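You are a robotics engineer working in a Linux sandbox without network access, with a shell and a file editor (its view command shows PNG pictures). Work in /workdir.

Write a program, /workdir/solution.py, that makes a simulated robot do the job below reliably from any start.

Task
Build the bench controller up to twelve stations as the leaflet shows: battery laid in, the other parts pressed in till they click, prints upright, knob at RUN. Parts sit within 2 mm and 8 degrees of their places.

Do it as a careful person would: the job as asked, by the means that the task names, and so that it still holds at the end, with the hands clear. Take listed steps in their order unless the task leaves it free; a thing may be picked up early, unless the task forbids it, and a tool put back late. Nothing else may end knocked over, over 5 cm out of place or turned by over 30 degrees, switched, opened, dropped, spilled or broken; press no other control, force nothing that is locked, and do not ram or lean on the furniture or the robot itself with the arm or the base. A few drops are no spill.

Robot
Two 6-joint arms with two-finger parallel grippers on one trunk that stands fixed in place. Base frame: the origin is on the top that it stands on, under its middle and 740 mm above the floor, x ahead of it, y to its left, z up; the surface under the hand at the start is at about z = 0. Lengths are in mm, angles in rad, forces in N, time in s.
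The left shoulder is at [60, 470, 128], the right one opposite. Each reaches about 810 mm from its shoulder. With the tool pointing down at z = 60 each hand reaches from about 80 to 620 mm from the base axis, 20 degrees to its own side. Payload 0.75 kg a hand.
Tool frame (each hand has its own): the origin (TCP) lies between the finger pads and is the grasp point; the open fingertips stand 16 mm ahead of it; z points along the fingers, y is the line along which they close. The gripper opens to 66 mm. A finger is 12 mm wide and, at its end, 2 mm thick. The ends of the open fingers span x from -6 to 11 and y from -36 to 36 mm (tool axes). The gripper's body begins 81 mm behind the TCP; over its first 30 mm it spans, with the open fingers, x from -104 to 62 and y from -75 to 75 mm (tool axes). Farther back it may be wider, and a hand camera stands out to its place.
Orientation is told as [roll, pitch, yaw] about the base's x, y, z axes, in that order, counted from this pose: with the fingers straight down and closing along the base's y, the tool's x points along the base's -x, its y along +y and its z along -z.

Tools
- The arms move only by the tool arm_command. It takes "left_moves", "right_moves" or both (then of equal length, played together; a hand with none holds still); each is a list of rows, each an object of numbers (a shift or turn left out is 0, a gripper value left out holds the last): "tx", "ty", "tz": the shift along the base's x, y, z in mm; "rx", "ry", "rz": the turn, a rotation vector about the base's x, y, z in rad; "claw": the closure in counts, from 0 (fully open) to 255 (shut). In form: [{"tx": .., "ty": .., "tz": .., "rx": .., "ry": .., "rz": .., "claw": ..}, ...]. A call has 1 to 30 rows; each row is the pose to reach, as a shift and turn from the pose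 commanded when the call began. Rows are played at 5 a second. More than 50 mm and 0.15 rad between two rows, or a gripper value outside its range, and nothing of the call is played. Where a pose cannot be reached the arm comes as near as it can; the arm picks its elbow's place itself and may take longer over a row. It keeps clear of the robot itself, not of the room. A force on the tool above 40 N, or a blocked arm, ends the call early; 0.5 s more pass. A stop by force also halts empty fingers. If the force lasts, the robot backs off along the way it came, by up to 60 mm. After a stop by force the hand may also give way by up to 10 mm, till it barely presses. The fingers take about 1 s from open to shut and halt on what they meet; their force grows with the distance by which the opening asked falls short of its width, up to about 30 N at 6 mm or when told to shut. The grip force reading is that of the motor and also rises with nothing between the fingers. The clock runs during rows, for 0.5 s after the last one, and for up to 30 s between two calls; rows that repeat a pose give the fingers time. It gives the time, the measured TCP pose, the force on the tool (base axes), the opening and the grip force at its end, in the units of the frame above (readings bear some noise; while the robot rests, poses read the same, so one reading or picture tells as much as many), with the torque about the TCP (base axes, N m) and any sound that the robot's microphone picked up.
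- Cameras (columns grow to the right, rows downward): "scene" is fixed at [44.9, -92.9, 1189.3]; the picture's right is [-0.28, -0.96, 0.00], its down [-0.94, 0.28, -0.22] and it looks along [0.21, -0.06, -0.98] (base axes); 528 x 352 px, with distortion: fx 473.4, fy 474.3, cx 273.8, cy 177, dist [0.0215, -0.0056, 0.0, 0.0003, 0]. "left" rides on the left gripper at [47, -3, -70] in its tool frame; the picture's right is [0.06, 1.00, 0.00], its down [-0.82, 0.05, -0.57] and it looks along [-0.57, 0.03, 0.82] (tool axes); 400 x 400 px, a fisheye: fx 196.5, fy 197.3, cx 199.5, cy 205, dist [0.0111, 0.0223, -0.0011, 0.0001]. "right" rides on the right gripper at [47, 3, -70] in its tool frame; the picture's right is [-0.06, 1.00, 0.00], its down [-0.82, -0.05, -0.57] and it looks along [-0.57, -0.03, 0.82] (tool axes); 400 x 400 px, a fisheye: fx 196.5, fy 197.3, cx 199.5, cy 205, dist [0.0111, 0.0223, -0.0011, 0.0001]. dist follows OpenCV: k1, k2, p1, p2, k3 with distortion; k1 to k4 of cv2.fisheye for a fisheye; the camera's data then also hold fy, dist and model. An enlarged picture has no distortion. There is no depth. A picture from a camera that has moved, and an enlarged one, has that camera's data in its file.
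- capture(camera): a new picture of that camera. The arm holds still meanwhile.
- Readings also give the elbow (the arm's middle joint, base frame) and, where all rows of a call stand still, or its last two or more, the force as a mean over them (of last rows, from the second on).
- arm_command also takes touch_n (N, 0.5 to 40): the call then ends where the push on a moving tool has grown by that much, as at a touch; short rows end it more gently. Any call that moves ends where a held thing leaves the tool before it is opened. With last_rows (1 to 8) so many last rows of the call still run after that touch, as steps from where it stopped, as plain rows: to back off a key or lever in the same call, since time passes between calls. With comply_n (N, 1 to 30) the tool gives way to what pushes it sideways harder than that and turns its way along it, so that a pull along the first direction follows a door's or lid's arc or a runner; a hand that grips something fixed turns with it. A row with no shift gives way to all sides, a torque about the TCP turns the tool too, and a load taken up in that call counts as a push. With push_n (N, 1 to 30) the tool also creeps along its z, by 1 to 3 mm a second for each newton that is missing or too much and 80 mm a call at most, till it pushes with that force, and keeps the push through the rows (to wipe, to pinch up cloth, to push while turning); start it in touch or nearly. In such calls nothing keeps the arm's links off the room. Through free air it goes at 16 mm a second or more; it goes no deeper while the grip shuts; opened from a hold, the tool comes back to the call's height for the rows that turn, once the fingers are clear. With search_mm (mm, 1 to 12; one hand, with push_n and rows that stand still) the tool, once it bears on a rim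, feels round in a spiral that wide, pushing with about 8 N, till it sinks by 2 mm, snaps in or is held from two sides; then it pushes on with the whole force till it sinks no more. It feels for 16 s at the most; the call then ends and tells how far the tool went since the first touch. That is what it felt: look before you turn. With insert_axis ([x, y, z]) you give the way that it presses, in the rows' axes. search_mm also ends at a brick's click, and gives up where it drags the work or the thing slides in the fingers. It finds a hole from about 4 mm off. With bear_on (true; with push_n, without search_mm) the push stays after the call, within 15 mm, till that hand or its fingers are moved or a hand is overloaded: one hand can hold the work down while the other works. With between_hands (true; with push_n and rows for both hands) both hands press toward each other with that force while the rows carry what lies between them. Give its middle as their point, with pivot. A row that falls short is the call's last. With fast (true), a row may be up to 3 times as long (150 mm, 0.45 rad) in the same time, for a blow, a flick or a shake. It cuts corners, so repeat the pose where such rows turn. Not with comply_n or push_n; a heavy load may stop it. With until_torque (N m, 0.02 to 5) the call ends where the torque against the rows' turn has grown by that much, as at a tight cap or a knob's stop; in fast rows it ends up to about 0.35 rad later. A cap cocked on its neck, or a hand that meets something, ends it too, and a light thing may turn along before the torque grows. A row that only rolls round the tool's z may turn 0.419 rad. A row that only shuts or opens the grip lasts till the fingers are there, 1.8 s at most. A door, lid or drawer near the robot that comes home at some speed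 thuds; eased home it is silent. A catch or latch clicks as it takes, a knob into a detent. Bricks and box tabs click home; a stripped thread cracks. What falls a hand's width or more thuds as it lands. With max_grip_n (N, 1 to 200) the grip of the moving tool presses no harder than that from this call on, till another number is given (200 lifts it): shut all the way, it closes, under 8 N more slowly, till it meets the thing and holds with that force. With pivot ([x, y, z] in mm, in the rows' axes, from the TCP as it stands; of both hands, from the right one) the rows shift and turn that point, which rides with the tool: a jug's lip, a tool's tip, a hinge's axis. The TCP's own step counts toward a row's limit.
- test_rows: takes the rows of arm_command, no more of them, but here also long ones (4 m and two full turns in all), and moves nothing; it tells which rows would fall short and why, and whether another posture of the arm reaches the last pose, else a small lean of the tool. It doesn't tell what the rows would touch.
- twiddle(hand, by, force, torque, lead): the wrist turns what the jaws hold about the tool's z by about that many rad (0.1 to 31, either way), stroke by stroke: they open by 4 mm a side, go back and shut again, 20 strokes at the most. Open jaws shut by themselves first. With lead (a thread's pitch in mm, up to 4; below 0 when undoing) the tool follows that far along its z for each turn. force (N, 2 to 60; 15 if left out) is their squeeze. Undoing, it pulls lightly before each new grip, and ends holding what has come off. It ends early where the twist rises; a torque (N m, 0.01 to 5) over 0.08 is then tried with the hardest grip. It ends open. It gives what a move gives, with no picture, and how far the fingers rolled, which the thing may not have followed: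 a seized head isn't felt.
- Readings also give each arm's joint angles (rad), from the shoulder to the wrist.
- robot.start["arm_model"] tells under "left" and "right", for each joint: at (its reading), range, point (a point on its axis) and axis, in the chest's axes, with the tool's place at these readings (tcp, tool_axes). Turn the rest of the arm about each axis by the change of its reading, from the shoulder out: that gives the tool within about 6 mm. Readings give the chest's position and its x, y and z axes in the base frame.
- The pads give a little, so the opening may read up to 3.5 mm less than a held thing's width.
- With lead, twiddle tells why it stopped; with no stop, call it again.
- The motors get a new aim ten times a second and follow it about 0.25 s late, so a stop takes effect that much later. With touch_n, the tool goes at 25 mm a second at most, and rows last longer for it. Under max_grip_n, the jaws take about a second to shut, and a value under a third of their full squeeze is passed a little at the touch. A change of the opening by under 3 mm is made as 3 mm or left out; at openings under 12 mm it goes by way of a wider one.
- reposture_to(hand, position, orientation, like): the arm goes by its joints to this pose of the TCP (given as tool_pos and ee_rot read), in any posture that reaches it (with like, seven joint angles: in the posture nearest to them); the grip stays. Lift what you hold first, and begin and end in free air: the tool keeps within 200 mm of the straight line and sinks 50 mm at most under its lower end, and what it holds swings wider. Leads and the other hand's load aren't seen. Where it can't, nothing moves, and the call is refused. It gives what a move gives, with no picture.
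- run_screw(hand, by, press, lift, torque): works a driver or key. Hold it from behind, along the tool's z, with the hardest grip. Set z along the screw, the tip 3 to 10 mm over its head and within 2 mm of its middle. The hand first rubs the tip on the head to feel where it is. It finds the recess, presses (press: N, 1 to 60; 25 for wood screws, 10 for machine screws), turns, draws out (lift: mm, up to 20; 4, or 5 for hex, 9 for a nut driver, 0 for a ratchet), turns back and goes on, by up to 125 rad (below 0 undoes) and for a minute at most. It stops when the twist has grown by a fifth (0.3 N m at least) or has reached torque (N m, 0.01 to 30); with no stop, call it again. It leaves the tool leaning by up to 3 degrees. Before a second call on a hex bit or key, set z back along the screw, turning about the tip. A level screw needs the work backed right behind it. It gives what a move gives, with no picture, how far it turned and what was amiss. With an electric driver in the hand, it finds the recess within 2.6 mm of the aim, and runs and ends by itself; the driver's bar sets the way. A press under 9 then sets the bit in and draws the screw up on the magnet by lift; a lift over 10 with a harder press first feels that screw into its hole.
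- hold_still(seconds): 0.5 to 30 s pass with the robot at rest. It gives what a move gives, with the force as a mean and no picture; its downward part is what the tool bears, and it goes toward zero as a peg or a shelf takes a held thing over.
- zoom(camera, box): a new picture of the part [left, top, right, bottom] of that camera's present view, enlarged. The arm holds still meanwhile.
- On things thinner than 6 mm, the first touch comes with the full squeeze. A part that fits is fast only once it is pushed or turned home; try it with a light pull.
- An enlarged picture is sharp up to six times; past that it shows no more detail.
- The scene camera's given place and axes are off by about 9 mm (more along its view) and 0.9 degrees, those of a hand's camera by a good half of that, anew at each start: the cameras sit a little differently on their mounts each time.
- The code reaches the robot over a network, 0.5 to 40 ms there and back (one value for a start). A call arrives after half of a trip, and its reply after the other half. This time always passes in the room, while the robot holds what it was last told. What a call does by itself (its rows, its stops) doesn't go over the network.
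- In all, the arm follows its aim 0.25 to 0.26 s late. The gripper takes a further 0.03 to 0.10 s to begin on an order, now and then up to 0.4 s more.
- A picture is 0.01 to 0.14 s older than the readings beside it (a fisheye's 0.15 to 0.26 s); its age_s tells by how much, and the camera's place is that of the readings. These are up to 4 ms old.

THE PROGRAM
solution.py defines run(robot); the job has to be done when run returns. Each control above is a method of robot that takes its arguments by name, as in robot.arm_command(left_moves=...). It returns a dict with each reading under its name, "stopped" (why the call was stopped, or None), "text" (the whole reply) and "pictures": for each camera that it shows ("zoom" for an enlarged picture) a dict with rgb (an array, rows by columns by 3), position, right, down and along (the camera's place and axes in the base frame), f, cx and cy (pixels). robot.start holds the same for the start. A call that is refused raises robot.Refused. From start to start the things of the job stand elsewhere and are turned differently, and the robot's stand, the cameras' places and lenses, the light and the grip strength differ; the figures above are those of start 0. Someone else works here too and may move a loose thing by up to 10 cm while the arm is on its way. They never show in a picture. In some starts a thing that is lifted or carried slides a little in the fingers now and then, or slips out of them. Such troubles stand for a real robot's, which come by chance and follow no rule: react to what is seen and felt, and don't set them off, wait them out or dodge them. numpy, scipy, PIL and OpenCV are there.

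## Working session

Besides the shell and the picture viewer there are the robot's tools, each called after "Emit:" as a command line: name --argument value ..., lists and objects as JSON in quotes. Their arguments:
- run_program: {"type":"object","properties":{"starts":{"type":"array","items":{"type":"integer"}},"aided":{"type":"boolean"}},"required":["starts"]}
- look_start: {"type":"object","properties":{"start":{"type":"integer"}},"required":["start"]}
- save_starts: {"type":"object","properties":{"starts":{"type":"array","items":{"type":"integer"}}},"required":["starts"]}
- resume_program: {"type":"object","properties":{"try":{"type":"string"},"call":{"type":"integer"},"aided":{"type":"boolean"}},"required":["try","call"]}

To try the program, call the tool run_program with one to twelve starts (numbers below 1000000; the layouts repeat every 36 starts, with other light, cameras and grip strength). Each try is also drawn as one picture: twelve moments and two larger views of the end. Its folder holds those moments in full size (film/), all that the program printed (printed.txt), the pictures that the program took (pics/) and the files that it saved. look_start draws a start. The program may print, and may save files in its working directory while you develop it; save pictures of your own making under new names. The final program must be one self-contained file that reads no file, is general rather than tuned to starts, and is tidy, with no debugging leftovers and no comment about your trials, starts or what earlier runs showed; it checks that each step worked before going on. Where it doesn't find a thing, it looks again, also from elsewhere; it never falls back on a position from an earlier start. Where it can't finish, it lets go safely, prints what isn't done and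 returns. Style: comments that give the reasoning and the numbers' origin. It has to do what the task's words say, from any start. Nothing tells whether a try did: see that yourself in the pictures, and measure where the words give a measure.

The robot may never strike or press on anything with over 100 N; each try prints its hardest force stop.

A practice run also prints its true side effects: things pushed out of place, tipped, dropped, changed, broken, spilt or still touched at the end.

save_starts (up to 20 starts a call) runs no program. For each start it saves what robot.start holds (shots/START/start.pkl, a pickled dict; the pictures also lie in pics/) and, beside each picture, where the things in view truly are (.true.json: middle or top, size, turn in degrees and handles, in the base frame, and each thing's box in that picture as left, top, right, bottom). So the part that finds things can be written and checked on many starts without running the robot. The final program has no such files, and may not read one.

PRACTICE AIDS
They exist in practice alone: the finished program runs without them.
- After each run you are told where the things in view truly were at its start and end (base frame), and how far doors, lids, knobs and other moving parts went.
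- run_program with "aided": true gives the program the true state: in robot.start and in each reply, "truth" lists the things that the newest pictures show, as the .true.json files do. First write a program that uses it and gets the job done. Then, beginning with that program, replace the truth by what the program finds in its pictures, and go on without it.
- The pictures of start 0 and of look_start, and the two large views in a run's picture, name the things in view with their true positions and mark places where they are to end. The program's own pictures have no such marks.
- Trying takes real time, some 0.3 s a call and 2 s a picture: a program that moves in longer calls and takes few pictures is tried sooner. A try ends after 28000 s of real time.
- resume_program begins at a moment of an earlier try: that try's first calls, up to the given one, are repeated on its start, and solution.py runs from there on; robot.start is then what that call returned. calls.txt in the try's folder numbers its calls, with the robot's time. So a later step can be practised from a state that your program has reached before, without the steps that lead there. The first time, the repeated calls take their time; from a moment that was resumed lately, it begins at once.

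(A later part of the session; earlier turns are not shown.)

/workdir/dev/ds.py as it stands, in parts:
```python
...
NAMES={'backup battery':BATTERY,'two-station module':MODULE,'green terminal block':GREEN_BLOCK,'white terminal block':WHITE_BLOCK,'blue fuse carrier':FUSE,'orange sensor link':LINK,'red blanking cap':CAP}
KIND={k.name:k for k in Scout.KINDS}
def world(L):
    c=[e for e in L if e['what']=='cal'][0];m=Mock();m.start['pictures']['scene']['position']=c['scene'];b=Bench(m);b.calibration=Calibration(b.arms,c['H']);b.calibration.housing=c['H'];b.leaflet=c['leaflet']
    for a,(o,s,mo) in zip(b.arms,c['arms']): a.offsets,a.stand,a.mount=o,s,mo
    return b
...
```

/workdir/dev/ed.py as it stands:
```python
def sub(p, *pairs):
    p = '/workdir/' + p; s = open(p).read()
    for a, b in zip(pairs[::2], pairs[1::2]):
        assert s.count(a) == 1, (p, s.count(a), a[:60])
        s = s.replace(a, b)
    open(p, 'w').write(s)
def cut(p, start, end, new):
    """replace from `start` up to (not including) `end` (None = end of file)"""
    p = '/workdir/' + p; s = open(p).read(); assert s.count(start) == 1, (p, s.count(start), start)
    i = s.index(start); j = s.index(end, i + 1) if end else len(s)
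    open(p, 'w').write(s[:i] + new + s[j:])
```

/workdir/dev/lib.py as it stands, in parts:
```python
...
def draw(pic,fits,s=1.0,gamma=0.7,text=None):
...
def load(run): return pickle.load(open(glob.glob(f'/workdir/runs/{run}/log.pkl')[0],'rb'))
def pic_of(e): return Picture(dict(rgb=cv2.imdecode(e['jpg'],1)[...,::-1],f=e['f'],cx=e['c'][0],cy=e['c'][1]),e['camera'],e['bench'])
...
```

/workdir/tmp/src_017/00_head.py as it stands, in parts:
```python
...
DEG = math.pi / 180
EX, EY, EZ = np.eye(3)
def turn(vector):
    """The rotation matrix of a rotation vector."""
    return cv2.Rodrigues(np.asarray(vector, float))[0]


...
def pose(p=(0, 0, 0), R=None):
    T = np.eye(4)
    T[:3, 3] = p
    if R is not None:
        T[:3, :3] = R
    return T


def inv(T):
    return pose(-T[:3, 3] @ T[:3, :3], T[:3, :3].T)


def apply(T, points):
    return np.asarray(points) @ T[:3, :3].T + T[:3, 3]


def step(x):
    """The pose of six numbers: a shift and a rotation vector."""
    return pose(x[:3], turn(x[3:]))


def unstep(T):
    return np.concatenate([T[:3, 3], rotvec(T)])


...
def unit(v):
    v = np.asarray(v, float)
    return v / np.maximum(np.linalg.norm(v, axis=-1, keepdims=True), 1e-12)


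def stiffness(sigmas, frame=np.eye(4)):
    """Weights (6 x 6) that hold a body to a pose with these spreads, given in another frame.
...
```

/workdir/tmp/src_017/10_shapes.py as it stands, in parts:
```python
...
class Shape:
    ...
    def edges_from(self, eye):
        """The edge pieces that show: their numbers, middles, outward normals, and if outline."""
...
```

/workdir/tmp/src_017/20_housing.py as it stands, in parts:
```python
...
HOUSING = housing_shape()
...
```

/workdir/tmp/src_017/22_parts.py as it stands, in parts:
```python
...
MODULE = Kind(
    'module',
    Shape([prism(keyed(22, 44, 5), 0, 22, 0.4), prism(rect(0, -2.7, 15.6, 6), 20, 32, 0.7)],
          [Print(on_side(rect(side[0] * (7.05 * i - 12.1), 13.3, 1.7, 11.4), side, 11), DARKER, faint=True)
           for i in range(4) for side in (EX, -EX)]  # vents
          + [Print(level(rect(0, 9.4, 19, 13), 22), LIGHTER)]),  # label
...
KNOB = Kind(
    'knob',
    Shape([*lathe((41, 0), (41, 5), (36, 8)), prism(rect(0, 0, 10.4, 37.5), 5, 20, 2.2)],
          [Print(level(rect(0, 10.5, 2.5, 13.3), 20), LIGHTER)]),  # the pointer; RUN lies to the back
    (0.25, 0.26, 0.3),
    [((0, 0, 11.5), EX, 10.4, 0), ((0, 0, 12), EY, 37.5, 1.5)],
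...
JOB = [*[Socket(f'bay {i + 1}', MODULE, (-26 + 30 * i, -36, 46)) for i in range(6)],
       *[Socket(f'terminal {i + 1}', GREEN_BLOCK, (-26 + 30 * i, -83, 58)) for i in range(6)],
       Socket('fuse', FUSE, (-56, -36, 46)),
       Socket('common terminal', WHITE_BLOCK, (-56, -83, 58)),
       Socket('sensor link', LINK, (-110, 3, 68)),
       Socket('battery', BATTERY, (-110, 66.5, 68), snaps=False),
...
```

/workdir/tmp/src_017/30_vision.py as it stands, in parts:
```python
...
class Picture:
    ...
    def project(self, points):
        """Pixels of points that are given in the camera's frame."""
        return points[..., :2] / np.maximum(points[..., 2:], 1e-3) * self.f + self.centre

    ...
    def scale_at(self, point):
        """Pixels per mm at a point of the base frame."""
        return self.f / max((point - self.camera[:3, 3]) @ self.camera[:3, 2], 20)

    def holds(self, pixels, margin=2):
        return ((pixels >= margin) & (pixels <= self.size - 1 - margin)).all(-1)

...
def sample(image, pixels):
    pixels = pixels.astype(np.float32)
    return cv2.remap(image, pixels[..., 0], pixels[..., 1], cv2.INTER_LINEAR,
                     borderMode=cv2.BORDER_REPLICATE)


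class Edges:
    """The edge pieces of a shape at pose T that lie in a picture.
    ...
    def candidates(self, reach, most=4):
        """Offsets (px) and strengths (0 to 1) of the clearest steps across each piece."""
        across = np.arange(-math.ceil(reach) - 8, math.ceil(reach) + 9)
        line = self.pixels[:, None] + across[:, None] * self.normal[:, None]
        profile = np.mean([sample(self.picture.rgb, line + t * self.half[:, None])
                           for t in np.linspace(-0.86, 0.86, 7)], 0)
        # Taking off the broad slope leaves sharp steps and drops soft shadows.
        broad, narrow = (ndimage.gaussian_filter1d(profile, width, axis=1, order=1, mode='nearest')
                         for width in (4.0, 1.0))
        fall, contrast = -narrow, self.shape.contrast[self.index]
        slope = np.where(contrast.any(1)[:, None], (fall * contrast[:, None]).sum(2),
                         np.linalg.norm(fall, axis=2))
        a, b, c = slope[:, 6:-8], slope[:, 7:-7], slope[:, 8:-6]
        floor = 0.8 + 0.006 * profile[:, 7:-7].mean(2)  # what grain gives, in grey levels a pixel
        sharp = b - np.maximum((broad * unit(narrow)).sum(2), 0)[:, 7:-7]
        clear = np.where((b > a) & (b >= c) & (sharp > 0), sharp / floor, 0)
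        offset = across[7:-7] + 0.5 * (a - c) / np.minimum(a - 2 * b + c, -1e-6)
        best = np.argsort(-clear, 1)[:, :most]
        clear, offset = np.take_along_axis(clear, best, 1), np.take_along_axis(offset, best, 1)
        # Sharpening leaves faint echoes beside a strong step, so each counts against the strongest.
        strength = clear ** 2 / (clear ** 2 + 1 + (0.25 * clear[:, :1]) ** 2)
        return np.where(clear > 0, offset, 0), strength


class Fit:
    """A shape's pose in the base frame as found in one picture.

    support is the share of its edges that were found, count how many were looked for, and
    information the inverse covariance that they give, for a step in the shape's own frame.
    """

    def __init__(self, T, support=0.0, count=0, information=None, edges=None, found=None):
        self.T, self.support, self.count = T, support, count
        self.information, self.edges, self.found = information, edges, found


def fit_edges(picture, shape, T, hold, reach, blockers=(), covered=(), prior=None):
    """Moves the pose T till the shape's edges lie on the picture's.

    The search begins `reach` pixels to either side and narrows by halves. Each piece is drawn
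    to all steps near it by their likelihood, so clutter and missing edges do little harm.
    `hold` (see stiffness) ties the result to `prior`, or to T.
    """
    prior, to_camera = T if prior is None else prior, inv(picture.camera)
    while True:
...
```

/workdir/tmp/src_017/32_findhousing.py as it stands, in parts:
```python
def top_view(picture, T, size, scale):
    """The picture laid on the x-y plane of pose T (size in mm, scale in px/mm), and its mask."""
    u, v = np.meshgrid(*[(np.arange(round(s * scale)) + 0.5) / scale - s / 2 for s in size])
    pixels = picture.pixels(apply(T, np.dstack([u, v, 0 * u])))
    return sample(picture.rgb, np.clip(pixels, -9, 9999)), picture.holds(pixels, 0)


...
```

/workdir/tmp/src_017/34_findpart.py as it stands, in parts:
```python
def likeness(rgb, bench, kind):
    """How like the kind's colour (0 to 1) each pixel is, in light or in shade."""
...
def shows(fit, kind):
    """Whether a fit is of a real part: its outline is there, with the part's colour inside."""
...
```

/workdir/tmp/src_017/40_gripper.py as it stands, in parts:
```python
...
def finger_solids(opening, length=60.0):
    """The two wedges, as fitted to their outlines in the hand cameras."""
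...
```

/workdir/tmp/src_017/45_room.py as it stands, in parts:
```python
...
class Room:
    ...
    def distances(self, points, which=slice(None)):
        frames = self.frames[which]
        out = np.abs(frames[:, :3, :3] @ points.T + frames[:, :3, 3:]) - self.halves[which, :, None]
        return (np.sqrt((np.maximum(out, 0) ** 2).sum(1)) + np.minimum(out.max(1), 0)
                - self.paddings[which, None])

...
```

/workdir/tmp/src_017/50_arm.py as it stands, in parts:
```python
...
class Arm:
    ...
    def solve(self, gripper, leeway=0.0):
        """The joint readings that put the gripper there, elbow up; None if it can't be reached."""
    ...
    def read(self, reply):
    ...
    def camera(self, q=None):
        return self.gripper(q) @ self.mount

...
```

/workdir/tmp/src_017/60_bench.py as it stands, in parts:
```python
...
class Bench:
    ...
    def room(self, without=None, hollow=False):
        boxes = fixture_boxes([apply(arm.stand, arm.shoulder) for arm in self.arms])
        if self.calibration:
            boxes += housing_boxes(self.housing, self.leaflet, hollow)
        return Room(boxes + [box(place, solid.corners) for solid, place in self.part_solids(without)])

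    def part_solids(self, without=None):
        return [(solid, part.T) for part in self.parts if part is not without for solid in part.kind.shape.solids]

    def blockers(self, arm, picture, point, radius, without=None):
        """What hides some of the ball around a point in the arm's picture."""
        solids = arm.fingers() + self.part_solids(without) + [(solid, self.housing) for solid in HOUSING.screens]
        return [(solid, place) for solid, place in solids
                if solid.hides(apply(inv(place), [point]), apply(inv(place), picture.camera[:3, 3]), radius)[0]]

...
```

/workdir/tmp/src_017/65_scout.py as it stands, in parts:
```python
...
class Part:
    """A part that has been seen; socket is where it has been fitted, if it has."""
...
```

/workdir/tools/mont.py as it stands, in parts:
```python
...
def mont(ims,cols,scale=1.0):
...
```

Emit:
run_program --starts '[38,41,48]' --aided true

```text
start 38: the program ran to its end; ended at 1456 s after 1037 calls; force stops 10, the hardest at 48 N; side effects: bc terminal is still touched; picture: runs/018_start38/film.png
truly, at the start (base frame, mm): backup battery middle [415.0, 393.0, 9.0], turned 57.0 degrees; two-station module middle [495.0, 516.0, 11.0], turned 99.0 degrees; two-station module middle [70.0, 160.0, 11.0], turned -74.0 degrees; two-station module middle [351.0, 444.0, 11.0], turned 177.0 degrees; two-station module middle [145.0, 107.0, 11.0], turned -22.0 degrees; two-station module middle [254.0, 611.0, 11.0], turned -110.0 degrees; two-station module middle [444.0, 312.0, 11.0], turned -66.0 degrees; green terminal block middle [360.0, -123.0, 10.0], turned -5.0 degrees; green terminal block middle [81.0, 16.0, 10.0], turned -58.0 degrees; green terminal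 block middle [146.0, -271.0, 10.0], turned 31.0 degrees; green terminal block middle [56.0, -78.0, 10.0], turned 131.0 degrees; green terminal block middle [187.0, -127.0, 10.0], turned 151.0 degrees; green terminal block middle [201.0, -181.0, 10.0], turned -88.0 degrees; white terminal block middle [447.0, 55.0, 10.0], turned -54.0 degrees; blue fuse carrier middle [276.0, 445.0, 8.0], turned 88.0 degrees; orange sensor link middle [133.0, 335.0, 9.0], turned 67.0 degrees
truly, at the end (base frame, mm): backup battery middle [415.0, 393.0, 9.0], turned 57.0 degrees; two-station module middle [263.0, 30.0, 62.0], turned 90.0 degrees; two-station module middle [269.0, 126.0, 62.0], turned -89.0 degrees; two-station module middle [269.0, 66.0, 62.0], turned -90.0 degrees; two-station module middle [263.0, 40.0, 82.0], turned -90.0 degrees; two-station module middle [241.0, 110.0, 74.0], turned 105.0 degrees; two-station module middle [269.0, 96.0, 62.0], turned -90.0 degrees; green terminal block middle [360.0, -123.0, 10.0], turned -5.0 degrees; green terminal block middle [67.0, 165.0, 10.0], turned -180.0 degrees; green terminal block middle [146.0, -271.0, 10.0], turned 31.0 degrees; green terminal block middle [221.0, 120.0, 97.0], turned -90.0 degrees; green terminal block middle [187.0, -127.0, 10.0], turned 151.0 degrees; green terminal block middle [201.0, -181.0, 10.0], turned -88.0 degrees; white terminal block middle [447.0, 55.0, 10.0], turned -54.0 degrees; blue fuse carrier middle [276.0, 445.0, 8.0], turned 88.0 degrees; orange sensor link middle [133.0, 335.0, 9.0], turned 67.0 degrees
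At the bay 2: the module is not where it was.
At the terminal 1: stopped in row 6 (left hand): the force on the tool passed its limit at 48 N (the readings are from after the stop).
At the terminal 1: stopped in row 8 (left hand): the force on the tool passed its limit at 40 N (the readings are from after the stop).
At the terminal 1: stopped in row 6 (left hand): the force on the tool passed its limit at 43 N (the readings are from after the stop).
At the terminal 1: stopped in row 10 (left hand): the force on the tool passed its limit at 40 N (the readings are from after the stop).
At the terminal 1: stopped in row 10 (left hand): the force on the tool passed its limit at 42 N (the readings are from after the stop).
At the terminal 1: stopped in row 10 (left hand): the force on the tool passed its limit at 41 N (the readings are from after the stop).
At the terminal 1: stopped in row 9 (left hand): the force on the tool passed its limit at 44 N (the readings are from after the stop).
At the terminal 1: the green block is not where it was.
At the terminal 1: stopped in row 8 (left hand): the force on the tool passed its limit at 42 N (the readings are from after the stop).
At the terminal 1: stopped in row 10 (left hand): the force on the tool passed its limit at 41 N (the readings are from after the stop).
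At the terminal 1: the green block has slid in the fingers.
At the terminal 1: stopped in row 9 (left hand): the force on the tool passed its limit at 40 N (the readings are from after the stop).

start 41: the program ran to its end; ended at 1340 s after 1080 calls; force stops 6, the hardest at 40 N; side effects: none; picture: runs/018_start41/film.png
truly, at the start (base frame, mm): backup battery middle [458.0, 350.0, 9.0], turned 15.0 degrees; two-station module middle [278.0, 508.0, 11.0], turned -174.0 degrees; two-station module middle [179.0, 82.0, 11.0], turned 143.0 degrees; two-station module middle [465.0, 280.0, 11.0], turned 129.0 degrees; two-station module middle [197.0, 428.0, 11.0], turned -117.0 degrees; two-station module middle [118.0, 258.0, 11.0], turned 179.0 degrees; two-station module middle [319.0, 380.0, 11.0], turned -97.0 degrees; green terminal block middle [169.0, -268.0, 10.0], turned -6.0 degrees; green terminal block middle [540.0, -130.0, 10.0], turned -179.0 degrees; green terminal block middle [159.0, -177.0, 10.0], turned 77.0 degrees; green terminal block middle [542.0, -75.0, 10.0], turned 122.0 degrees; green terminal block middle [324.0, -404.0, 10.0], turned -176.0 degrees; green terminal block middle [228.0, -169.0, 10.0], turned -132.0 degrees; white terminal block middle [307.0, -471.0, 10.0], turned -28.0 degrees; blue fuse carrier middle [371.0, 481.0, 8.0], turned 49.0 degrees; orange sensor link middle [88.0, 157.0, 9.0], turned -48.0 degrees
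truly, at the end (base frame, mm): backup battery middle [458.0, 350.0, 9.0], turned 15.0 degrees; two-station module middle [319.0, -72.0, 65.0], turned -87.0 degrees; two-station module middle [319.0, 76.0, 62.0], turned -90.0 degrees; two-station module middle [319.0, 16.0, 62.0], turned -90.0 degrees; two-station module middle [324.0, -26.0, 68.0], turned -109.0 degrees; two-station module middle [319.0, 46.0, 62.0], turned -90.0 degrees; two-station module middle [264.0, 97.0, 75.0], turned 166.0 degrees; green terminal block middle [169.0, -268.0, 10.0], turned -6.0 degrees; green terminal block middle [540.0, -130.0, 10.0], turned -179.0 degrees; green terminal block middle [270.0, 47.0, 70.0], turned 89.0 degrees; green terminal block middle [542.0, -75.0, 10.0], turned 122.0 degrees; green terminal block middle [324.0, -404.0, 10.0], turned -176.0 degrees; green terminal block middle [192.0, -215.0, 10.0], turned -118.0 degrees; white terminal block middle [307.0, -471.0, 10.0], turned -28.0 degrees; blue fuse carrier middle [371.0, 481.0, 8.0], turned 49.0 degrees; orange sensor link middle [88.0, 157.0, 9.0], turned -48.0 degrees
At the terminal 1: stopped in row 1 (right hand): the arm was blocked.
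At the terminal 1: stopped in row 10 (right hand): the force on the tool passed its limit at 40 N (the readings are from after the stop).
The terminal 1 is filled, but no click was heard.
At the terminal 2: the green block has slid in the fingers.
At the terminal 2: the green block has slid in the fingers.
At the terminal 2: the green block has slid in the fingers.
At the terminal 2: the green block has slid in the fingers.
At the terminal 2: the green block has slid in the fingers.
At the terminal 2: the green block has slid in the fingers.
At the terminal 2: the green block has slid in the fingers.
At the terminal 2: the green block has slid in the fingers.
At the terminal 2: the green block has slid in the fingers.
At the terminal 2: the green block has slid in the fingers.
At the terminal 2: the green block has slid in the fingers.
At the terminal 2: the green block has slid in the fingers.
At the terminal 2: the green block has slid in the fingers.

start 48: the program ran to its end; ended at 1625 s after 1159 calls; force stops 0; side effects: none; picture: runs/018_start48/film.png
truly, at the start (base frame, mm): backup battery middle [532.0, 190.0, 9.0], turned -42.0 degrees; two-station module middle [451.0, 386.0, 11.0], turned 174.0 degrees; two-station module middle [646.0, 406.0, 11.0], turned 29.0 degrees; two-station module middle [313.0, 575.0, 11.0], turned -142.0 degrees; two-station module middle [544.0, -28.0, 11.0], turned 179.0 degrees; two-station module middle [437.0, 280.0, 11.0], turned -64.0 degrees; two-station module middle [346.0, 406.0, 11.0], turned 66.0 degrees; green terminal block middle [237.0, 251.0, 10.0], turned -159.0 degrees; green terminal block middle [263.0, -175.0, 10.0], turned -75.0 degrees; green terminal block middle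 [289.0, -407.0, 10.0], turned -34.0 degrees; green terminal block middle [146.0, 116.0, 10.0], turned -111.0 degrees; green terminal block middle [495.0, -136.0, 10.0], turned -46.0 degrees; green terminal block middle [453.0, -142.0, 10.0], turned -67.0 degrees; white terminal block middle [285.0, -334.0, 10.0], turned 176.0 degrees; blue fuse carrier middle [295.0, 494.0, 8.0], turned -69.0 degrees; orange sensor link middle [160.0, 390.0, 9.0], turned 27.0 degrees
truly, at the end (base frame, mm): 
At the bay 2: the fingers did not get round the module.
At the bay 2: the fingers did not get round the module.
At the bay 2: the fingers did not get round the module.
At the fuse: the left arm fell short.
At the fuse: the left arm fell short.
Traceback (most recent call last):
  File "solution.py", line 2050, in run
    try: main(Spy(robot))
         ~~~~^^^^^^^^^^^^
  File "solution.py", line 2097, in main
    B.build()
    ~~~~~~~^^
  File "solution.py", line 1769, in build
    self.fit(carry, socket)
    ~~~~~~~~^^^^^^^^^^^^^^^
  File "solution.py", line 2095, in dropper
    if i == 18: raise SystemError('enough')
                ^^^^^^^^^^^^^^^^^^^^^^^^^^^
SystemError: enough
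```

```bash
cd /workdir && export OMP_NUM_THREADS=1 && cat > dev/fs.py <<'E'
exec(open('/workdir/dev/ds.py').read())
def samples(runs):
    out=[]
    for r in runs:
        L=load(r);cur=None
        for e in L:
            if e['what']=='parts': P=e
            if e['what']=='drop':
                b=world(L)
                for (n,T,l),s in zip(P['parts'],P['sockets']):
                    if T[2,3]>-100: p=Part(KIND[n],T);p.socket=s and [j for j in JOB if j.name==s][0];b.parts.append(p)
                cur=dict(run=r,n=e['n'],b=b,kind=KIND[e['name']],point=e['point'],wide=[],close=[],truth=[]);out.append(cur)
            if e['what']=='truth': tr=e['truth']
            if e['what'] in('fallen','fallen2'):
                cur['wide' if e['what']=='fallen' else 'close'].append((pic_of(e),[(s,e['G']) for s in finger_solids(e['opening'],75)]))
                for t in tr:
                    k=NAMES.get(t['name']) or (KNOB if 'knob' in t['name'] else None)
                    if k is cur['kind'] and np.linalg.norm((t['centre']-cur['point'])[:2])<110 and t not in cur['truth'] and not any(np.linalg.norm(p.middle-t['centre'])<12 for p in cur['b'].parts): cur['truth'].append(t)
    return out
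E
cat > tmp/a.py <<'E'
exec(open('/workdir/dev/fs.py').read())
S=samples(['018_start38','018_start41','018_start48']);ims=[]
for i,s in enumerate(S):
    print(i,s['run'],s['n'],s['kind'].name,s['point'].round(),len(s['wide']),[(t['centre'],t['tilt']) for t in s['truth']])
    ims.append(draw(s['wide'][0][0],[],0.7,text=str(i)))
cv2.imwrite('/workdir/tmp/m.png',mont(ims,5))
E
python tmp/a.py
```

```text
0 018_start38 472 module [269. 118.  72.] 6 [([239.0, 124.0, 74.0], 160)]
1 018_start38 527 module [239.  -2.  72.] 6 [([266.0, 33.0, 62.0], 107)]
2 018_start38 582 module [229.  58.  72.] 6 [([263.0, 30.0, 62.0], 104), ([263.0, 40.0, 82.0], 107), ([239.0, 124.0, 74.0], 160)]
3 018_start41 361 module [318.  69.  72.] 6 [([263.0, 81.0, 80.0], 134)]
4 018_start41 415 module [288. -51.  72.] 6 [([319.0, -72.0, 65.0], 25)]
5 018_start41 470 module [278.  10.  72.] 6 [([319.0, -72.0, 65.0], 25), ([324.0, -26.0, 68.0], 0), ([263.0, 81.0, 80.0], 134)]
6 018_start48 416 module [314.  67.  72.] 6 [([329.0, 105.0, 63.0], 90)]
7 018_start48 492 module [285. -53.  72.] 6 [([328.0, -55.0, 63.0], 90)]
8 018_start48 578 module [275.   7.  72.] 6 [([328.0, -55.0, 63.0], 90), ([276.0, -8.0, 75.0], 90)]
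9 018_start48 683 green block [374.  98.  72.] 6 [([277.0, 101.0, 72.0], 90)]
10 018_start48 723 green block [274.  97.  72.] 6 [([277.0, 101.0, 72.0], 90), ([289.0, 64.0, 75.0], 77)]
11 018_start48 761 green block [270.  47.  72.] 6 [([277.0, 101.0, 72.0], 90), ([294.0, 44.0, 136.0], 3), ([289.0, 64.0, 75.0], 77)]
12 018_start48 798 green block [395. -62.  72.] 6 []
13 018_start48 911 fuse carrier [414. 158.  72.] 6 []
14 018_start48 950 white block [365. -22.  72.] 6 []
15 018_start48 987 sensor link [330. -73.  72.] 6 []
16 018_start48 1024 battery [334. 108.  72.] 6 []
17 018_start48 1061 cap [325. -13.  72.] 6 []
18 018_start48 1098 cap [ 355. -110.   72.] 6 []
19 018_start48 1135 knob [405.  28.  72.] 6 []
```

View /workdir/tmp/m.png

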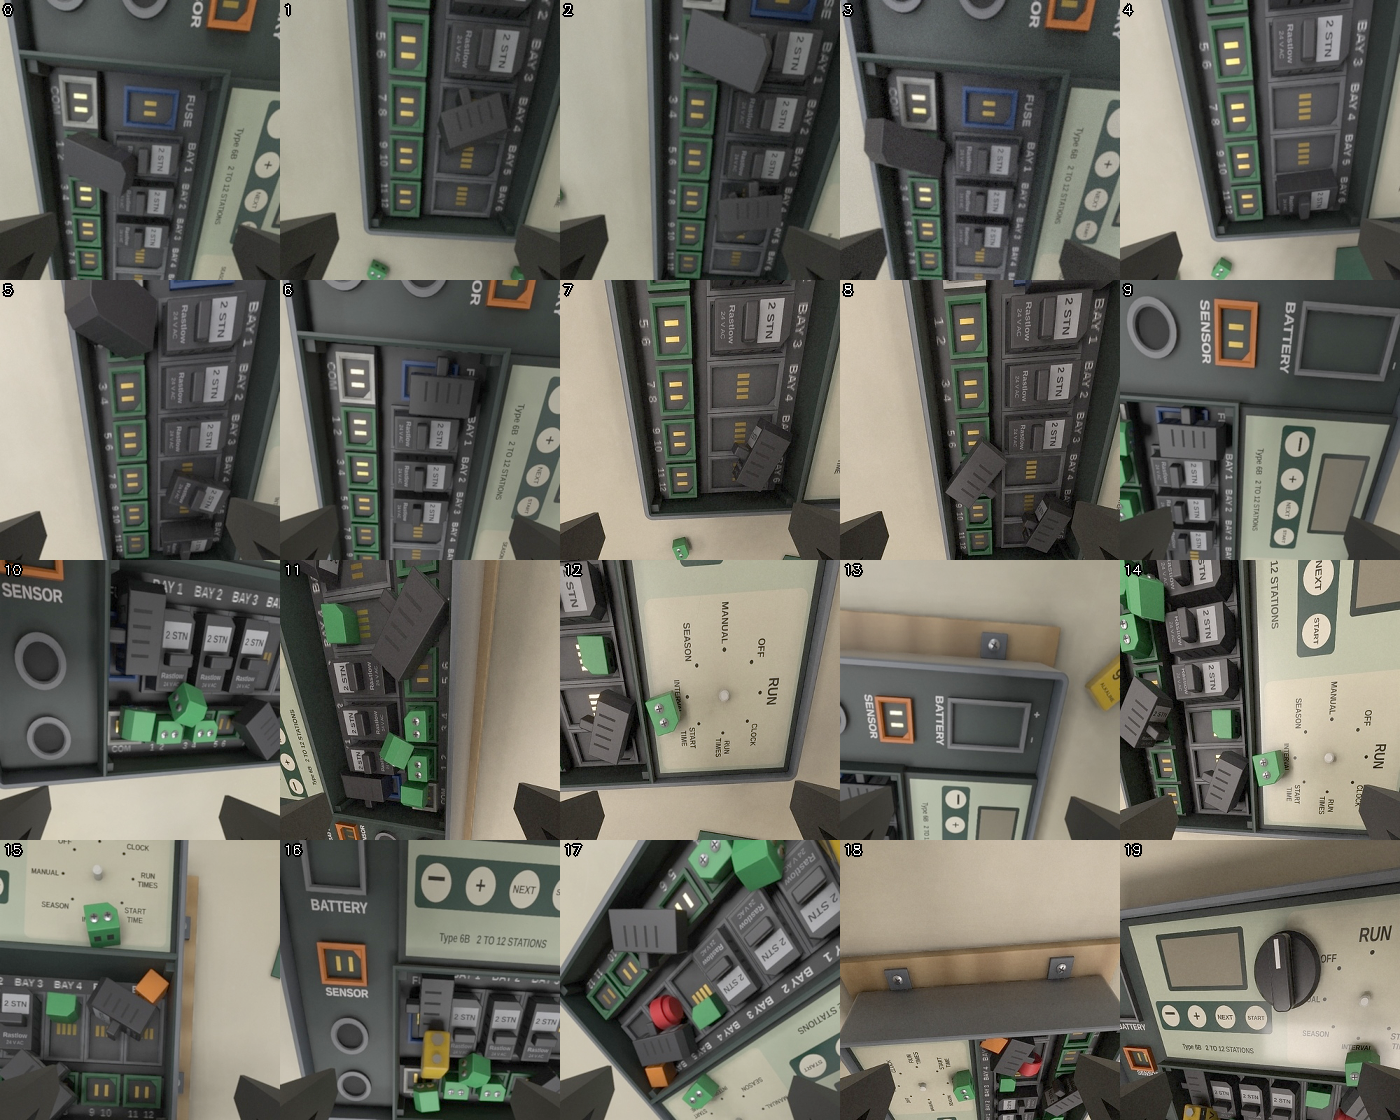

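```bash
cd /workdir && export OMP_NUM_THREADS=1 && python - <<'E'
exec(open('dev/ed.py').read())
cut('src/30_vision.py','def fit_edges(','def top_view(','''def fit_views(views, shape, T, hold, reach, covered=(), prior=None):
    """Moves the pose T till the shape's edges lie on those in the views; returns a fit for each.

    A view is a picture and its blockers. The search begins `reach` pixels to either side and
    narrows by halves. `hold` (see stiffness) ties the result to `prior`, or to T.
    """
    prior = T if prior is None else prior
    while True:
        sights = [Edges(picture, shape, T, blockers, covered) for picture, blockers in views]
        sights = [(edges, *edges.candidates(reach + 1)) for edges in sights if len(edges.index) >= 8]
        if not sights:
            return [Fit(T)]
        for spread in np.maximum(reach * np.array([0.6, 0.5, 0.4, 0.3]), 0.6):
            information, pull, found = zip(*[edges.match(T, *steps, spread) for edges, *steps in sights])
            T = T @ step(np.linalg.solve(sum(information) + hold.T @ hold,
                                         sum(pull) - hold.T @ hold @ unstep(inv(prior) @ T)))
        if reach <= 2:
            return [Fit(T, f.mean(), len(f), i, sight[0], f) for sight, i, f in zip(sights, information, found)]
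        reach = max(reach / 2, 2)


def fit_edges(picture, shape, T, hold, reach, blockers=(), covered=(), prior=None):
    return fit_views([(picture, blockers)], shape, T, hold, reach, covered, prior)[0]


''')
sub('src/30_vision.py','''        return np.where(clear > 0, offset, 0), strength
''','''        return np.where(clear > 0, offset, 0), strength

    def match(self, T, offset, strength, spread):
        """The normal equations for a step from pose T, and how well each piece is found there.

        Each piece is drawn to all its candidates by their likelihood, so clutter and missing
        edges do little harm.
        """
        picture, seen = self.picture, inv(self.picture.camera) @ T
        X = apply(seen, self.points)
        miss = offset - ((picture.project(X) - self.pixels) * self.normal).sum(1)[:, None]
        like = strength * np.exp(-0.5 * (miss / spread) ** 2)
        share = like / (like.sum(1, keepdims=True) + 0.15)
        depth = -(self.normal * X[:, :2]).sum(1) / X[:, 2]
        push = np.c_[self.normal, depth] * (picture.f / X[:, 2:]) @ seen[:3, :3]
        noise = max(spread, 1.0)  # pieces of one edge err together, so none is trusted to under a pixel
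        J = np.c_[push, np.cross(self.points, push)] / noise
        slack = np.hypot(0.8, 0.15 * picture.f / X[:, 2:])  # the shapes are true to about 0.15 mm
        return ((J * share.sum(1)[:, None]).T @ J, J.T @ (share * miss).sum(1) / noise,
                (strength * np.exp(-0.5 * (miss / slack) ** 2)).max(1))
''')
E
cat > src/36_tumbled.py <<'E'
def directions(count):
    """Unit vectors spread evenly over the sphere along a golden-angle spiral, from the top down."""
    z, angle = 1 - (2 * np.arange(count) + 1) / count, np.arange(count) * math.pi * (3 - math.sqrt(5))
    return np.c_[np.sqrt(1 - z * z) * np.cos(angle), np.sqrt(1 - z * z) * np.sin(angle), z]


def edge_planes(picture, points, blur):
    """How clear an edge the picture shows at each point, and the normal of its plane through the eye."""
    smooth = cv2.GaussianBlur(picture.rgb, (0, 0), 1)
    gradient = (cv2.Sobel(smooth, -1, 1, 0) + 1j * cv2.Sobel(smooth, -1, 0, 1)) / 8
    doubled = (gradient ** 2).sum(2)  # squaring doubles the angle, so rises and falls add up
    doubled /= ndimage.maximum_filter(np.abs(doubled), 5) + GRAIN  # faint edges count like strong ones, grain not
    pixels = picture.pixels(points)
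    doubled = sample(cv2.GaussianBlur(np.dstack([doubled.real, doubled.imag]), (0, 0), blur), pixels) @ [1, 1j]
    across = np.exp(0.5j * np.angle(doubled))
    flat = (pixels - picture.centre) @ [1, 1j] / picture.f
    normals = unit(np.dstack([across.real, across.imag, -(flat / across).real])) @ picture.camera[:3, :3].T
    return np.abs(doubled) * math.hypot(1, blur), normals


GRAIN, BLUR, BASE, COL, SELECT = 2, 0.6, 0.25, 0.15, 0.2
def tumbled_poses(views, kind, centre, reach, pitch, room, most=30):
    """The likeliest poses, at any tilt, of a part whose middle is within reach (x, y, z) of centre.

    Each point of a grid (pitch in mm) gets a vote for edges of each direction from every view.
    Known things, and so all that is printed on them, get none.
    """
    shape, lines = kind.shape, directions(140)[:70]
    rim = math.ceil(shape.radius / pitch)
    half = np.ceil(np.array(reach) / pitch).astype(int) + rim
    cells = np.moveaxis(np.indices(2 * half[::-1] + 1)[::-1], 0, -1) - half  # z changes slowest
    points, strides = centre + pitch * cells.reshape(len(cells), -1, 3), np.cumprod([1, *(2 * half[:2] + 1)])
    votes, colour = np.zeros((len(lines), cells.size // 3), np.float32), 0
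    for picture, _ in views:
        strength, normals = edge_planes(picture, points, BLUR * pitch * picture.scale_at(centre))
        pixels = picture.pixels(points)
        for vote, line in zip(votes, lines):
            vote += ((strength / (1 + (normals @ line / SELECT) ** 2) - BASE) * picture.holds(pixels)).ravel()
        colour = colour + sample(likeness(picture.rgb, picture.bench, kind), pixels) * picture.holds(pixels)
    free = np.array([room.distances(layer).min(0) > 1 for layer in points])
    votes[:, ~free.ravel()] = -BASE * len(views) / 2
    colour = ndimage.gaussian_filter((colour * free).reshape(cells.shape[:3]), 0.3 * rim).ravel()
    allowed = (np.abs(cells) <= half - rim).all(3).ravel()
    first, last = np.flatnonzero(allowed)[[0, -1]]
    bonus, poses = np.where(allowed, COL * colour, -99)[first:last].astype(np.float32), []
    for up in directions(180):
        tipped = turn(unit(np.cross(up, EZ)) * math.acos(up[2]))
        pieces, middles, _, _ = shape.edges_from(shape.middle + 200 * up)
        for yaw in range(0, 360, 15):
            R = turn(EZ * yaw * DEG) @ tipped
            offsets = np.round((middles - shape.middle) @ R.T / pitch).astype(int) @ strides
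            nearest = np.abs(shape.along[pieces] @ R.T @ lines.T).argmax(1)
            score = bonus * 40
            for line, offset in zip(nearest[::2], offsets[::2]):
                score += votes[line, first + offset:last + offset]
            poses.append((score.max(), pose(points.reshape(-1, 3)[first + score.argmax()], R) @ pose(-shape.middle)))
    return [T for _, T in sorted(poses, key=lambda entry: -entry[0])[:most]]


def find_tumbled(views, kind, centre, reach, pitch, room):
    """The fits, one for each view, of the pose near centre that best explains them all."""
    hold = stiffness([3, 3, 3, 0.15, 0.15, 0.15], pose(-kind.shape.middle))
    return max((fit_views(views, kind.shape, T, hold, 2 * pitch * views[0][0].scale_at(centre))
                for T in tumbled_poses(views, kind, centre, reach, pitch, room)),
               key=lambda fits: sum(map(evidence, fits)))


E
cat > dev/t13.py <<'E'
exec(open('/workdir/dev/fs.py').read())
S=samples(['018_start38','018_start41','018_start48']);ims=[]
for a in sys.argv[2:]: exec(a)
def work(i):
    s=S[i];t=time.time();b=s['b'];k=s['kind'];room=b.room(hollow=True)
    extra=b.part_solids()+[(x,b.housing) for x in HOUSING.screens];extra=[e for e in extra if e[1][2,3]>30 or e[1] is b.housing]
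    views=[(p,f+extra) for p,f in s['wide']]
    P=tumbled_poses(views,k,s['point']+EZ*3,(60,60,22),2,room);t1=time.time()-t
    hold = stiffness([3, 3, 3, 0.15, 0.15, 0.15], pose(-k.shape.middle))
    F=[fit_views(views,k.shape,T,hold,4*views[0][0].scale_at(s['point'])) for T in P];ev=[sum(map(evidence,f)) for f in F];j=int(np.argmax(ev));f=F[j]
    m=apply(f[0].T,k.shape.middle)
    far=max([e for e,g in zip(ev,F) if np.linalg.norm(apply(g[0].T,k.shape.middle)-m)>20],default=0)
    print(i,k.name,'rank',j,'ev %.0f far %.0f'%(ev[j],far),'sup %.2f'%np.mean([g.support for g in f]),m.round(),'tilt %.0f'%(math.acos(f[0].T[2,2])/DEG),'shows',sum(shows(g,k) for g in f),len(f),[(round(np.linalg.norm(m-t['centre'])),t['tilt']) for t in s['truth']],'%.0f+%.0f s'%(t1,time.time()-t-t1),flush=True)
    g=max(f,key=lambda g:g.count);p=g.edges.picture;im=draw(p,g,2,text=None);c=np.clip((p.pixels(m)*2).astype(int),140,660);im=im[c[1]-140:c[1]+140,c[0]-140:c[0]+140].copy();cv2.putText(im,str(i),(3,14),0,.5,(255,255,255));return im
from multiprocessing import Pool
with Pool(2) as p: ims=p.map(work,eval(sys.argv[1]),1)
cv2.imwrite('/workdir/tmp/m.png',mont(ims,5))
E
timeout 570 python dev/t13.py "[0,1,2,3,4,5,6,7,8,10,12,15,16,17,19]"
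```

```text
Traceback (most recent call last):
  File "<stdin>", line 2, in <module>
  File "<string>", line 10, in cut
ValueError: substring not found
multiprocessing.pool.RemoteTraceback: 
"""
Traceback (most recent call last):
  File "/workdir/dev/t13.py", line 10, in work
    F=[fit_views(views,k.shape,T,hold,4*views[0][0].scale_at(s['point'])) for T in P];ev=[sum(map(evidence,f)) for f in F];j=int(np.argmax(ev));f=F[j]
       ^^^^^^^^^
NameError: name 'fit_views' is not defined
"""

The above exception was the direct cause of the following exception:

Traceback (most recent call last):
  File "/workdir/dev/t13.py", line 16, in <module>
    with Pool(2) as p: ims=p.map(work,eval(sys.argv[1]),1)
                           ~~~~~^^^^^^^^^^^^^^^^^^^^^^^^^^
NameError: name 'fit_views' is not defined
```

View /workdir/tmp/m.png

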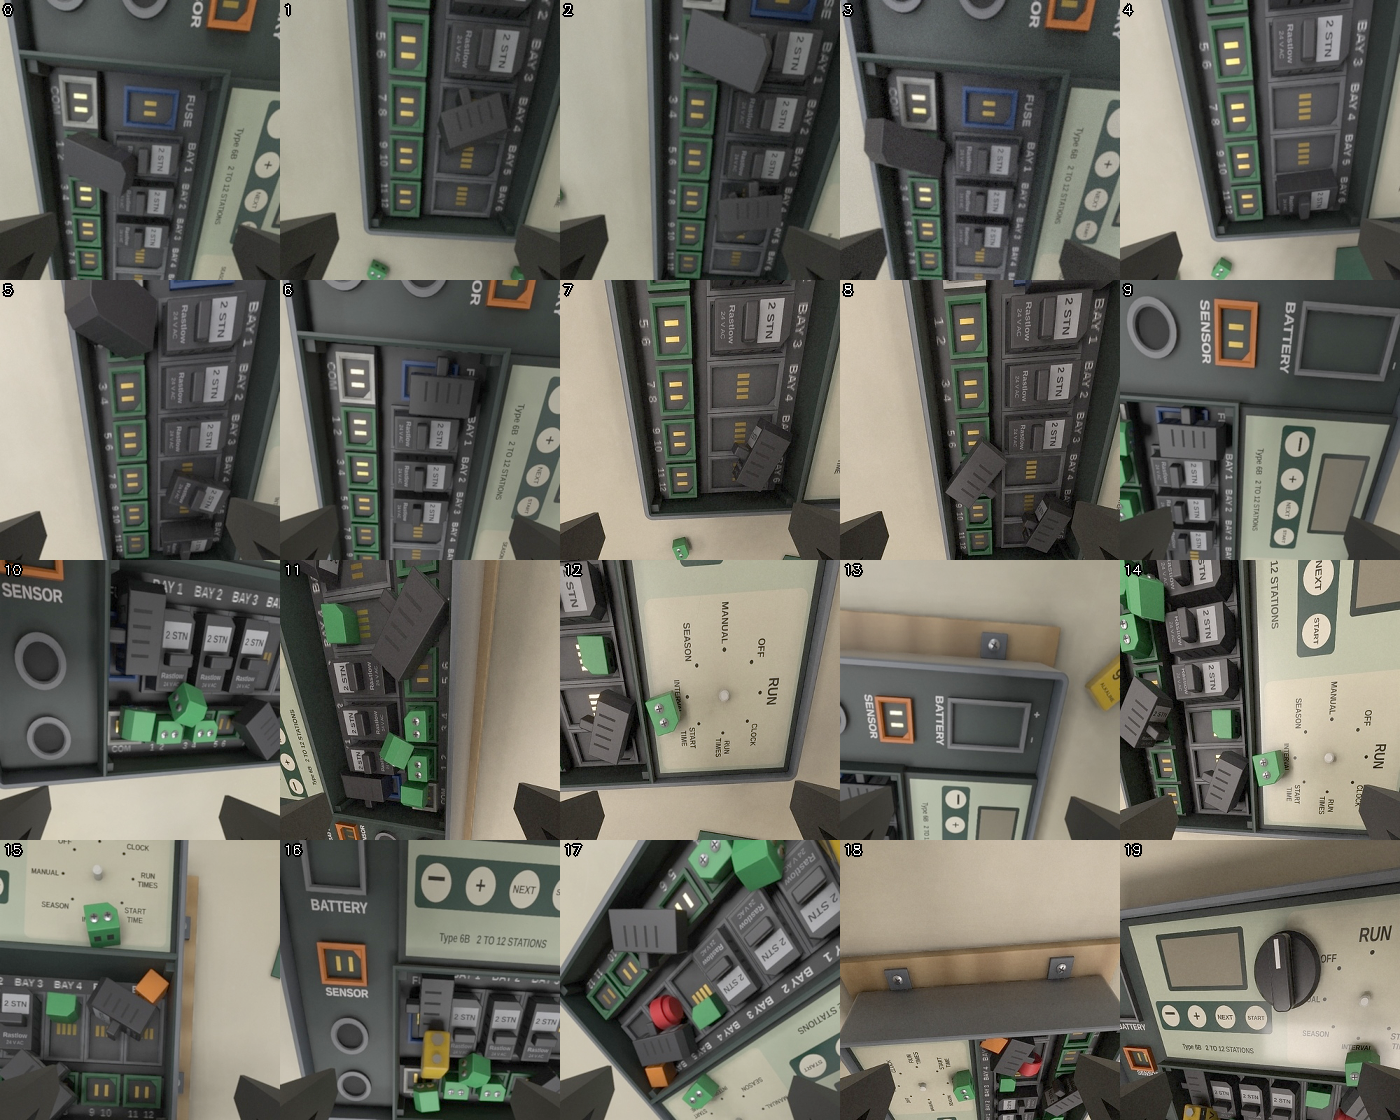

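```bash
cd /workdir && export OMP_NUM_THREADS=1 && python - <<'E'
exec(open('dev/ed.py').read())
cut('src/30_vision.py','def fit_edges(',None,'''def fit_views(views, shape, T, hold, reach, covered=(), prior=None):
    """Moves the pose T till the shape's edges lie on those in the views; returns a fit for each.

    A view is a picture and its blockers. The search begins `reach` pixels to either side and
    narrows by halves. `hold` (see stiffness) ties the result to `prior`, or to T.
    """
    prior = T if prior is None else prior
    while True:
        sights = [Edges(picture, shape, T, blockers, covered) for picture, blockers in views]
        sights = [(edges, *edges.candidates(reach + 1)) for edges in sights if len(edges.index) >= 8]
        if not sights:
            return [Fit(T)]
        for spread in np.maximum(reach * np.array([0.6, 0.5, 0.4, 0.3]), 0.6):
            information, pull, found = zip(*[edges.match(T, *steps, spread) for edges, *steps in sights])
            T = T @ step(np.linalg.solve(sum(information) + hold.T @ hold,
                                         sum(pull) - hold.T @ hold @ unstep(inv(prior) @ T)))
        if reach <= 2:
            return [Fit(T, f.mean(), len(f), i, sight[0], f) for sight, i, f in zip(sights, information, found)]
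        reach = max(reach / 2, 2)


def fit_edges(picture, shape, T, hold, reach, blockers=(), covered=(), prior=None):
    return fit_views([(picture, blockers)], shape, T, hold, reach, covered, prior)[0]


''')
sub('src/30_vision.py','''        return np.where(clear > 0, offset, 0), strength
''','''        return np.where(clear > 0, offset, 0), strength

    def match(self, T, offset, strength, spread):
        """The normal equations for a step from pose T, and how well each piece is found there.

        Each piece is drawn to all its candidates by their likelihood, so clutter and missing
        edges do little harm.
        """
        picture, seen = self.picture, inv(self.picture.camera) @ T
        X = apply(seen, self.points)
        miss = offset - ((picture.project(X) - self.pixels) * self.normal).sum(1)[:, None]
        like = strength * np.exp(-0.5 * (miss / spread) ** 2)
        share = like / (like.sum(1, keepdims=True) + 0.15)
        depth = -(self.normal * X[:, :2]).sum(1) / X[:, 2]
        push = np.c_[self.normal, depth] * (picture.f / X[:, 2:]) @ seen[:3, :3]
        noise = max(spread, 1.0)  # pieces of one edge err together, so none is trusted to under a pixel
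        J = np.c_[push, np.cross(self.points, push)] / noise
        slack = np.hypot(0.8, 0.15 * picture.f / X[:, 2:])  # the shapes are true to about 0.15 mm
        return ((J * share.sum(1)[:, None]).T @ J, J.T @ (share * miss).sum(1) / noise,
                (strength * np.exp(-0.5 * (miss / slack) ** 2)).max(1))
''')
E
timeout 570 python dev/t13.py "[0,1,2,3,4,5,6,7,8,10,12,15,16,17,19]" 2>&1 | tail -20
```

```text
1 module rank 8 ev 88 far 76 sup 0.36 [270. -29.  53.] tilt 155 shows 0 6 [(63, 107)] 10+2 s
0 module rank 22 ev 70 far 48 sup 0.32 [227.  78.  81.] tilt 19 shows 0 6 [(49, 160)] 11+2 s
2 module rank 17 ev 82 far 42 sup 0.30 [231.  -2.  66.] tilt 78 shows 0 6 [(46, 104), (56, 107), (127, 160)] 11+1 s
3 module rank 3 ev 103 far 92 sup 0.33 [280.  29.  68.] tilt 34 shows 0 6 [(56, 134)] 11+2 s
4 module rank 6 ev 24 far 17 sup 0.29 [320. -82.  84.] tilt 154 shows 1 6 [(22, 25)] 11+1 s
5 module rank 24 ev 114 far 103 sup 0.28 [268.  11.  62.] tilt 62 shows 0 6 [(98, 25), (68, 0), (72, 134)] 11+1 s
6 module rank 13 ev 74 far 20 sup 0.34 [305.   7.  59.] tilt 164 shows 0 6 [(101, 90)] 11+2 s
7 module rank 28 ev 94 far 75 sup 0.33 [274. -60.  63.] tilt 11 shows 0 6 [(55, 90)] 11+1 s
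10 green block rank 16 ev 324 far -15 sup 0.64 [277.  99.  72.] tilt 89 shows 5 6 [(2, 90), (37, 77)] 5+2 s
8 module rank 17 ev 192 far 128 sup 0.39 [276.  55.  53.] tilt 164 shows 2 6 [(122, 90), (66, 90)] 11+1 s
12 green block rank 14 ev 382 far 86 sup 0.65 [375. -48.  87.] tilt 1 shows 6 6 [] 6+2 s
15 sensor link rank 19 ev 87 far 82 sup 0.39 [272. -73.  71.] tilt 85 shows 0 6 [] 6+1 s
16 battery rank 3 ev 205 far 126 sup 0.56 [301.  95.  80.] tilt 91 shows 5 6 [] 8+2 s
17 cap rank 28 ev 299 far 0 sup 0.60 [312. -41.  61.] tilt 98 shows 4 6 [] 6+2 s
19 knob rank 28 ev 842 far 68 sup 0.60 [428.   6.  88.] tilt 1 shows 6 6 [] 9+1 s
```

```bash
cd /workdir && export OMP_NUM_THREADS=1 && cat > tmp/a.py <<'E'
exec(open('/workdir/dev/fs.py').read())
S=samples(['018_start38','018_start41','018_start48']);ims=[]
for i in (1,4,7):
    p=S[i]['wide'][1][0]
    smooth = cv2.GaussianBlur(p.rgb, (0, 0), 1)
    gradient = (cv2.Sobel(smooth, -1, 1, 0) + 1j * cv2.Sobel(smooth, -1, 0, 1)) / 8
    d = (gradient ** 2).sum(2);print(np.percentile(np.abs(d),[10,25,50]))
    d /= ndimage.maximum_filter(np.abs(d), 5) + 2
    g=lambda x:cv2.cvtColor((np.clip(x,0,1)*255).astype('u1'),cv2.COLOR_GRAY2BGR)
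    ims+=[draw(p,[]),g(np.abs(d)),g(likeness(p.rgb,p.bench,MODULE))]
cv2.imwrite('/workdir/tmp/m.png',mont(ims,3))
E
python tmp/a.py
```

```text
[0.27 0.74 2.72]
[0.21 0.64 5.78]
[0.38 1.12 6.32]
```

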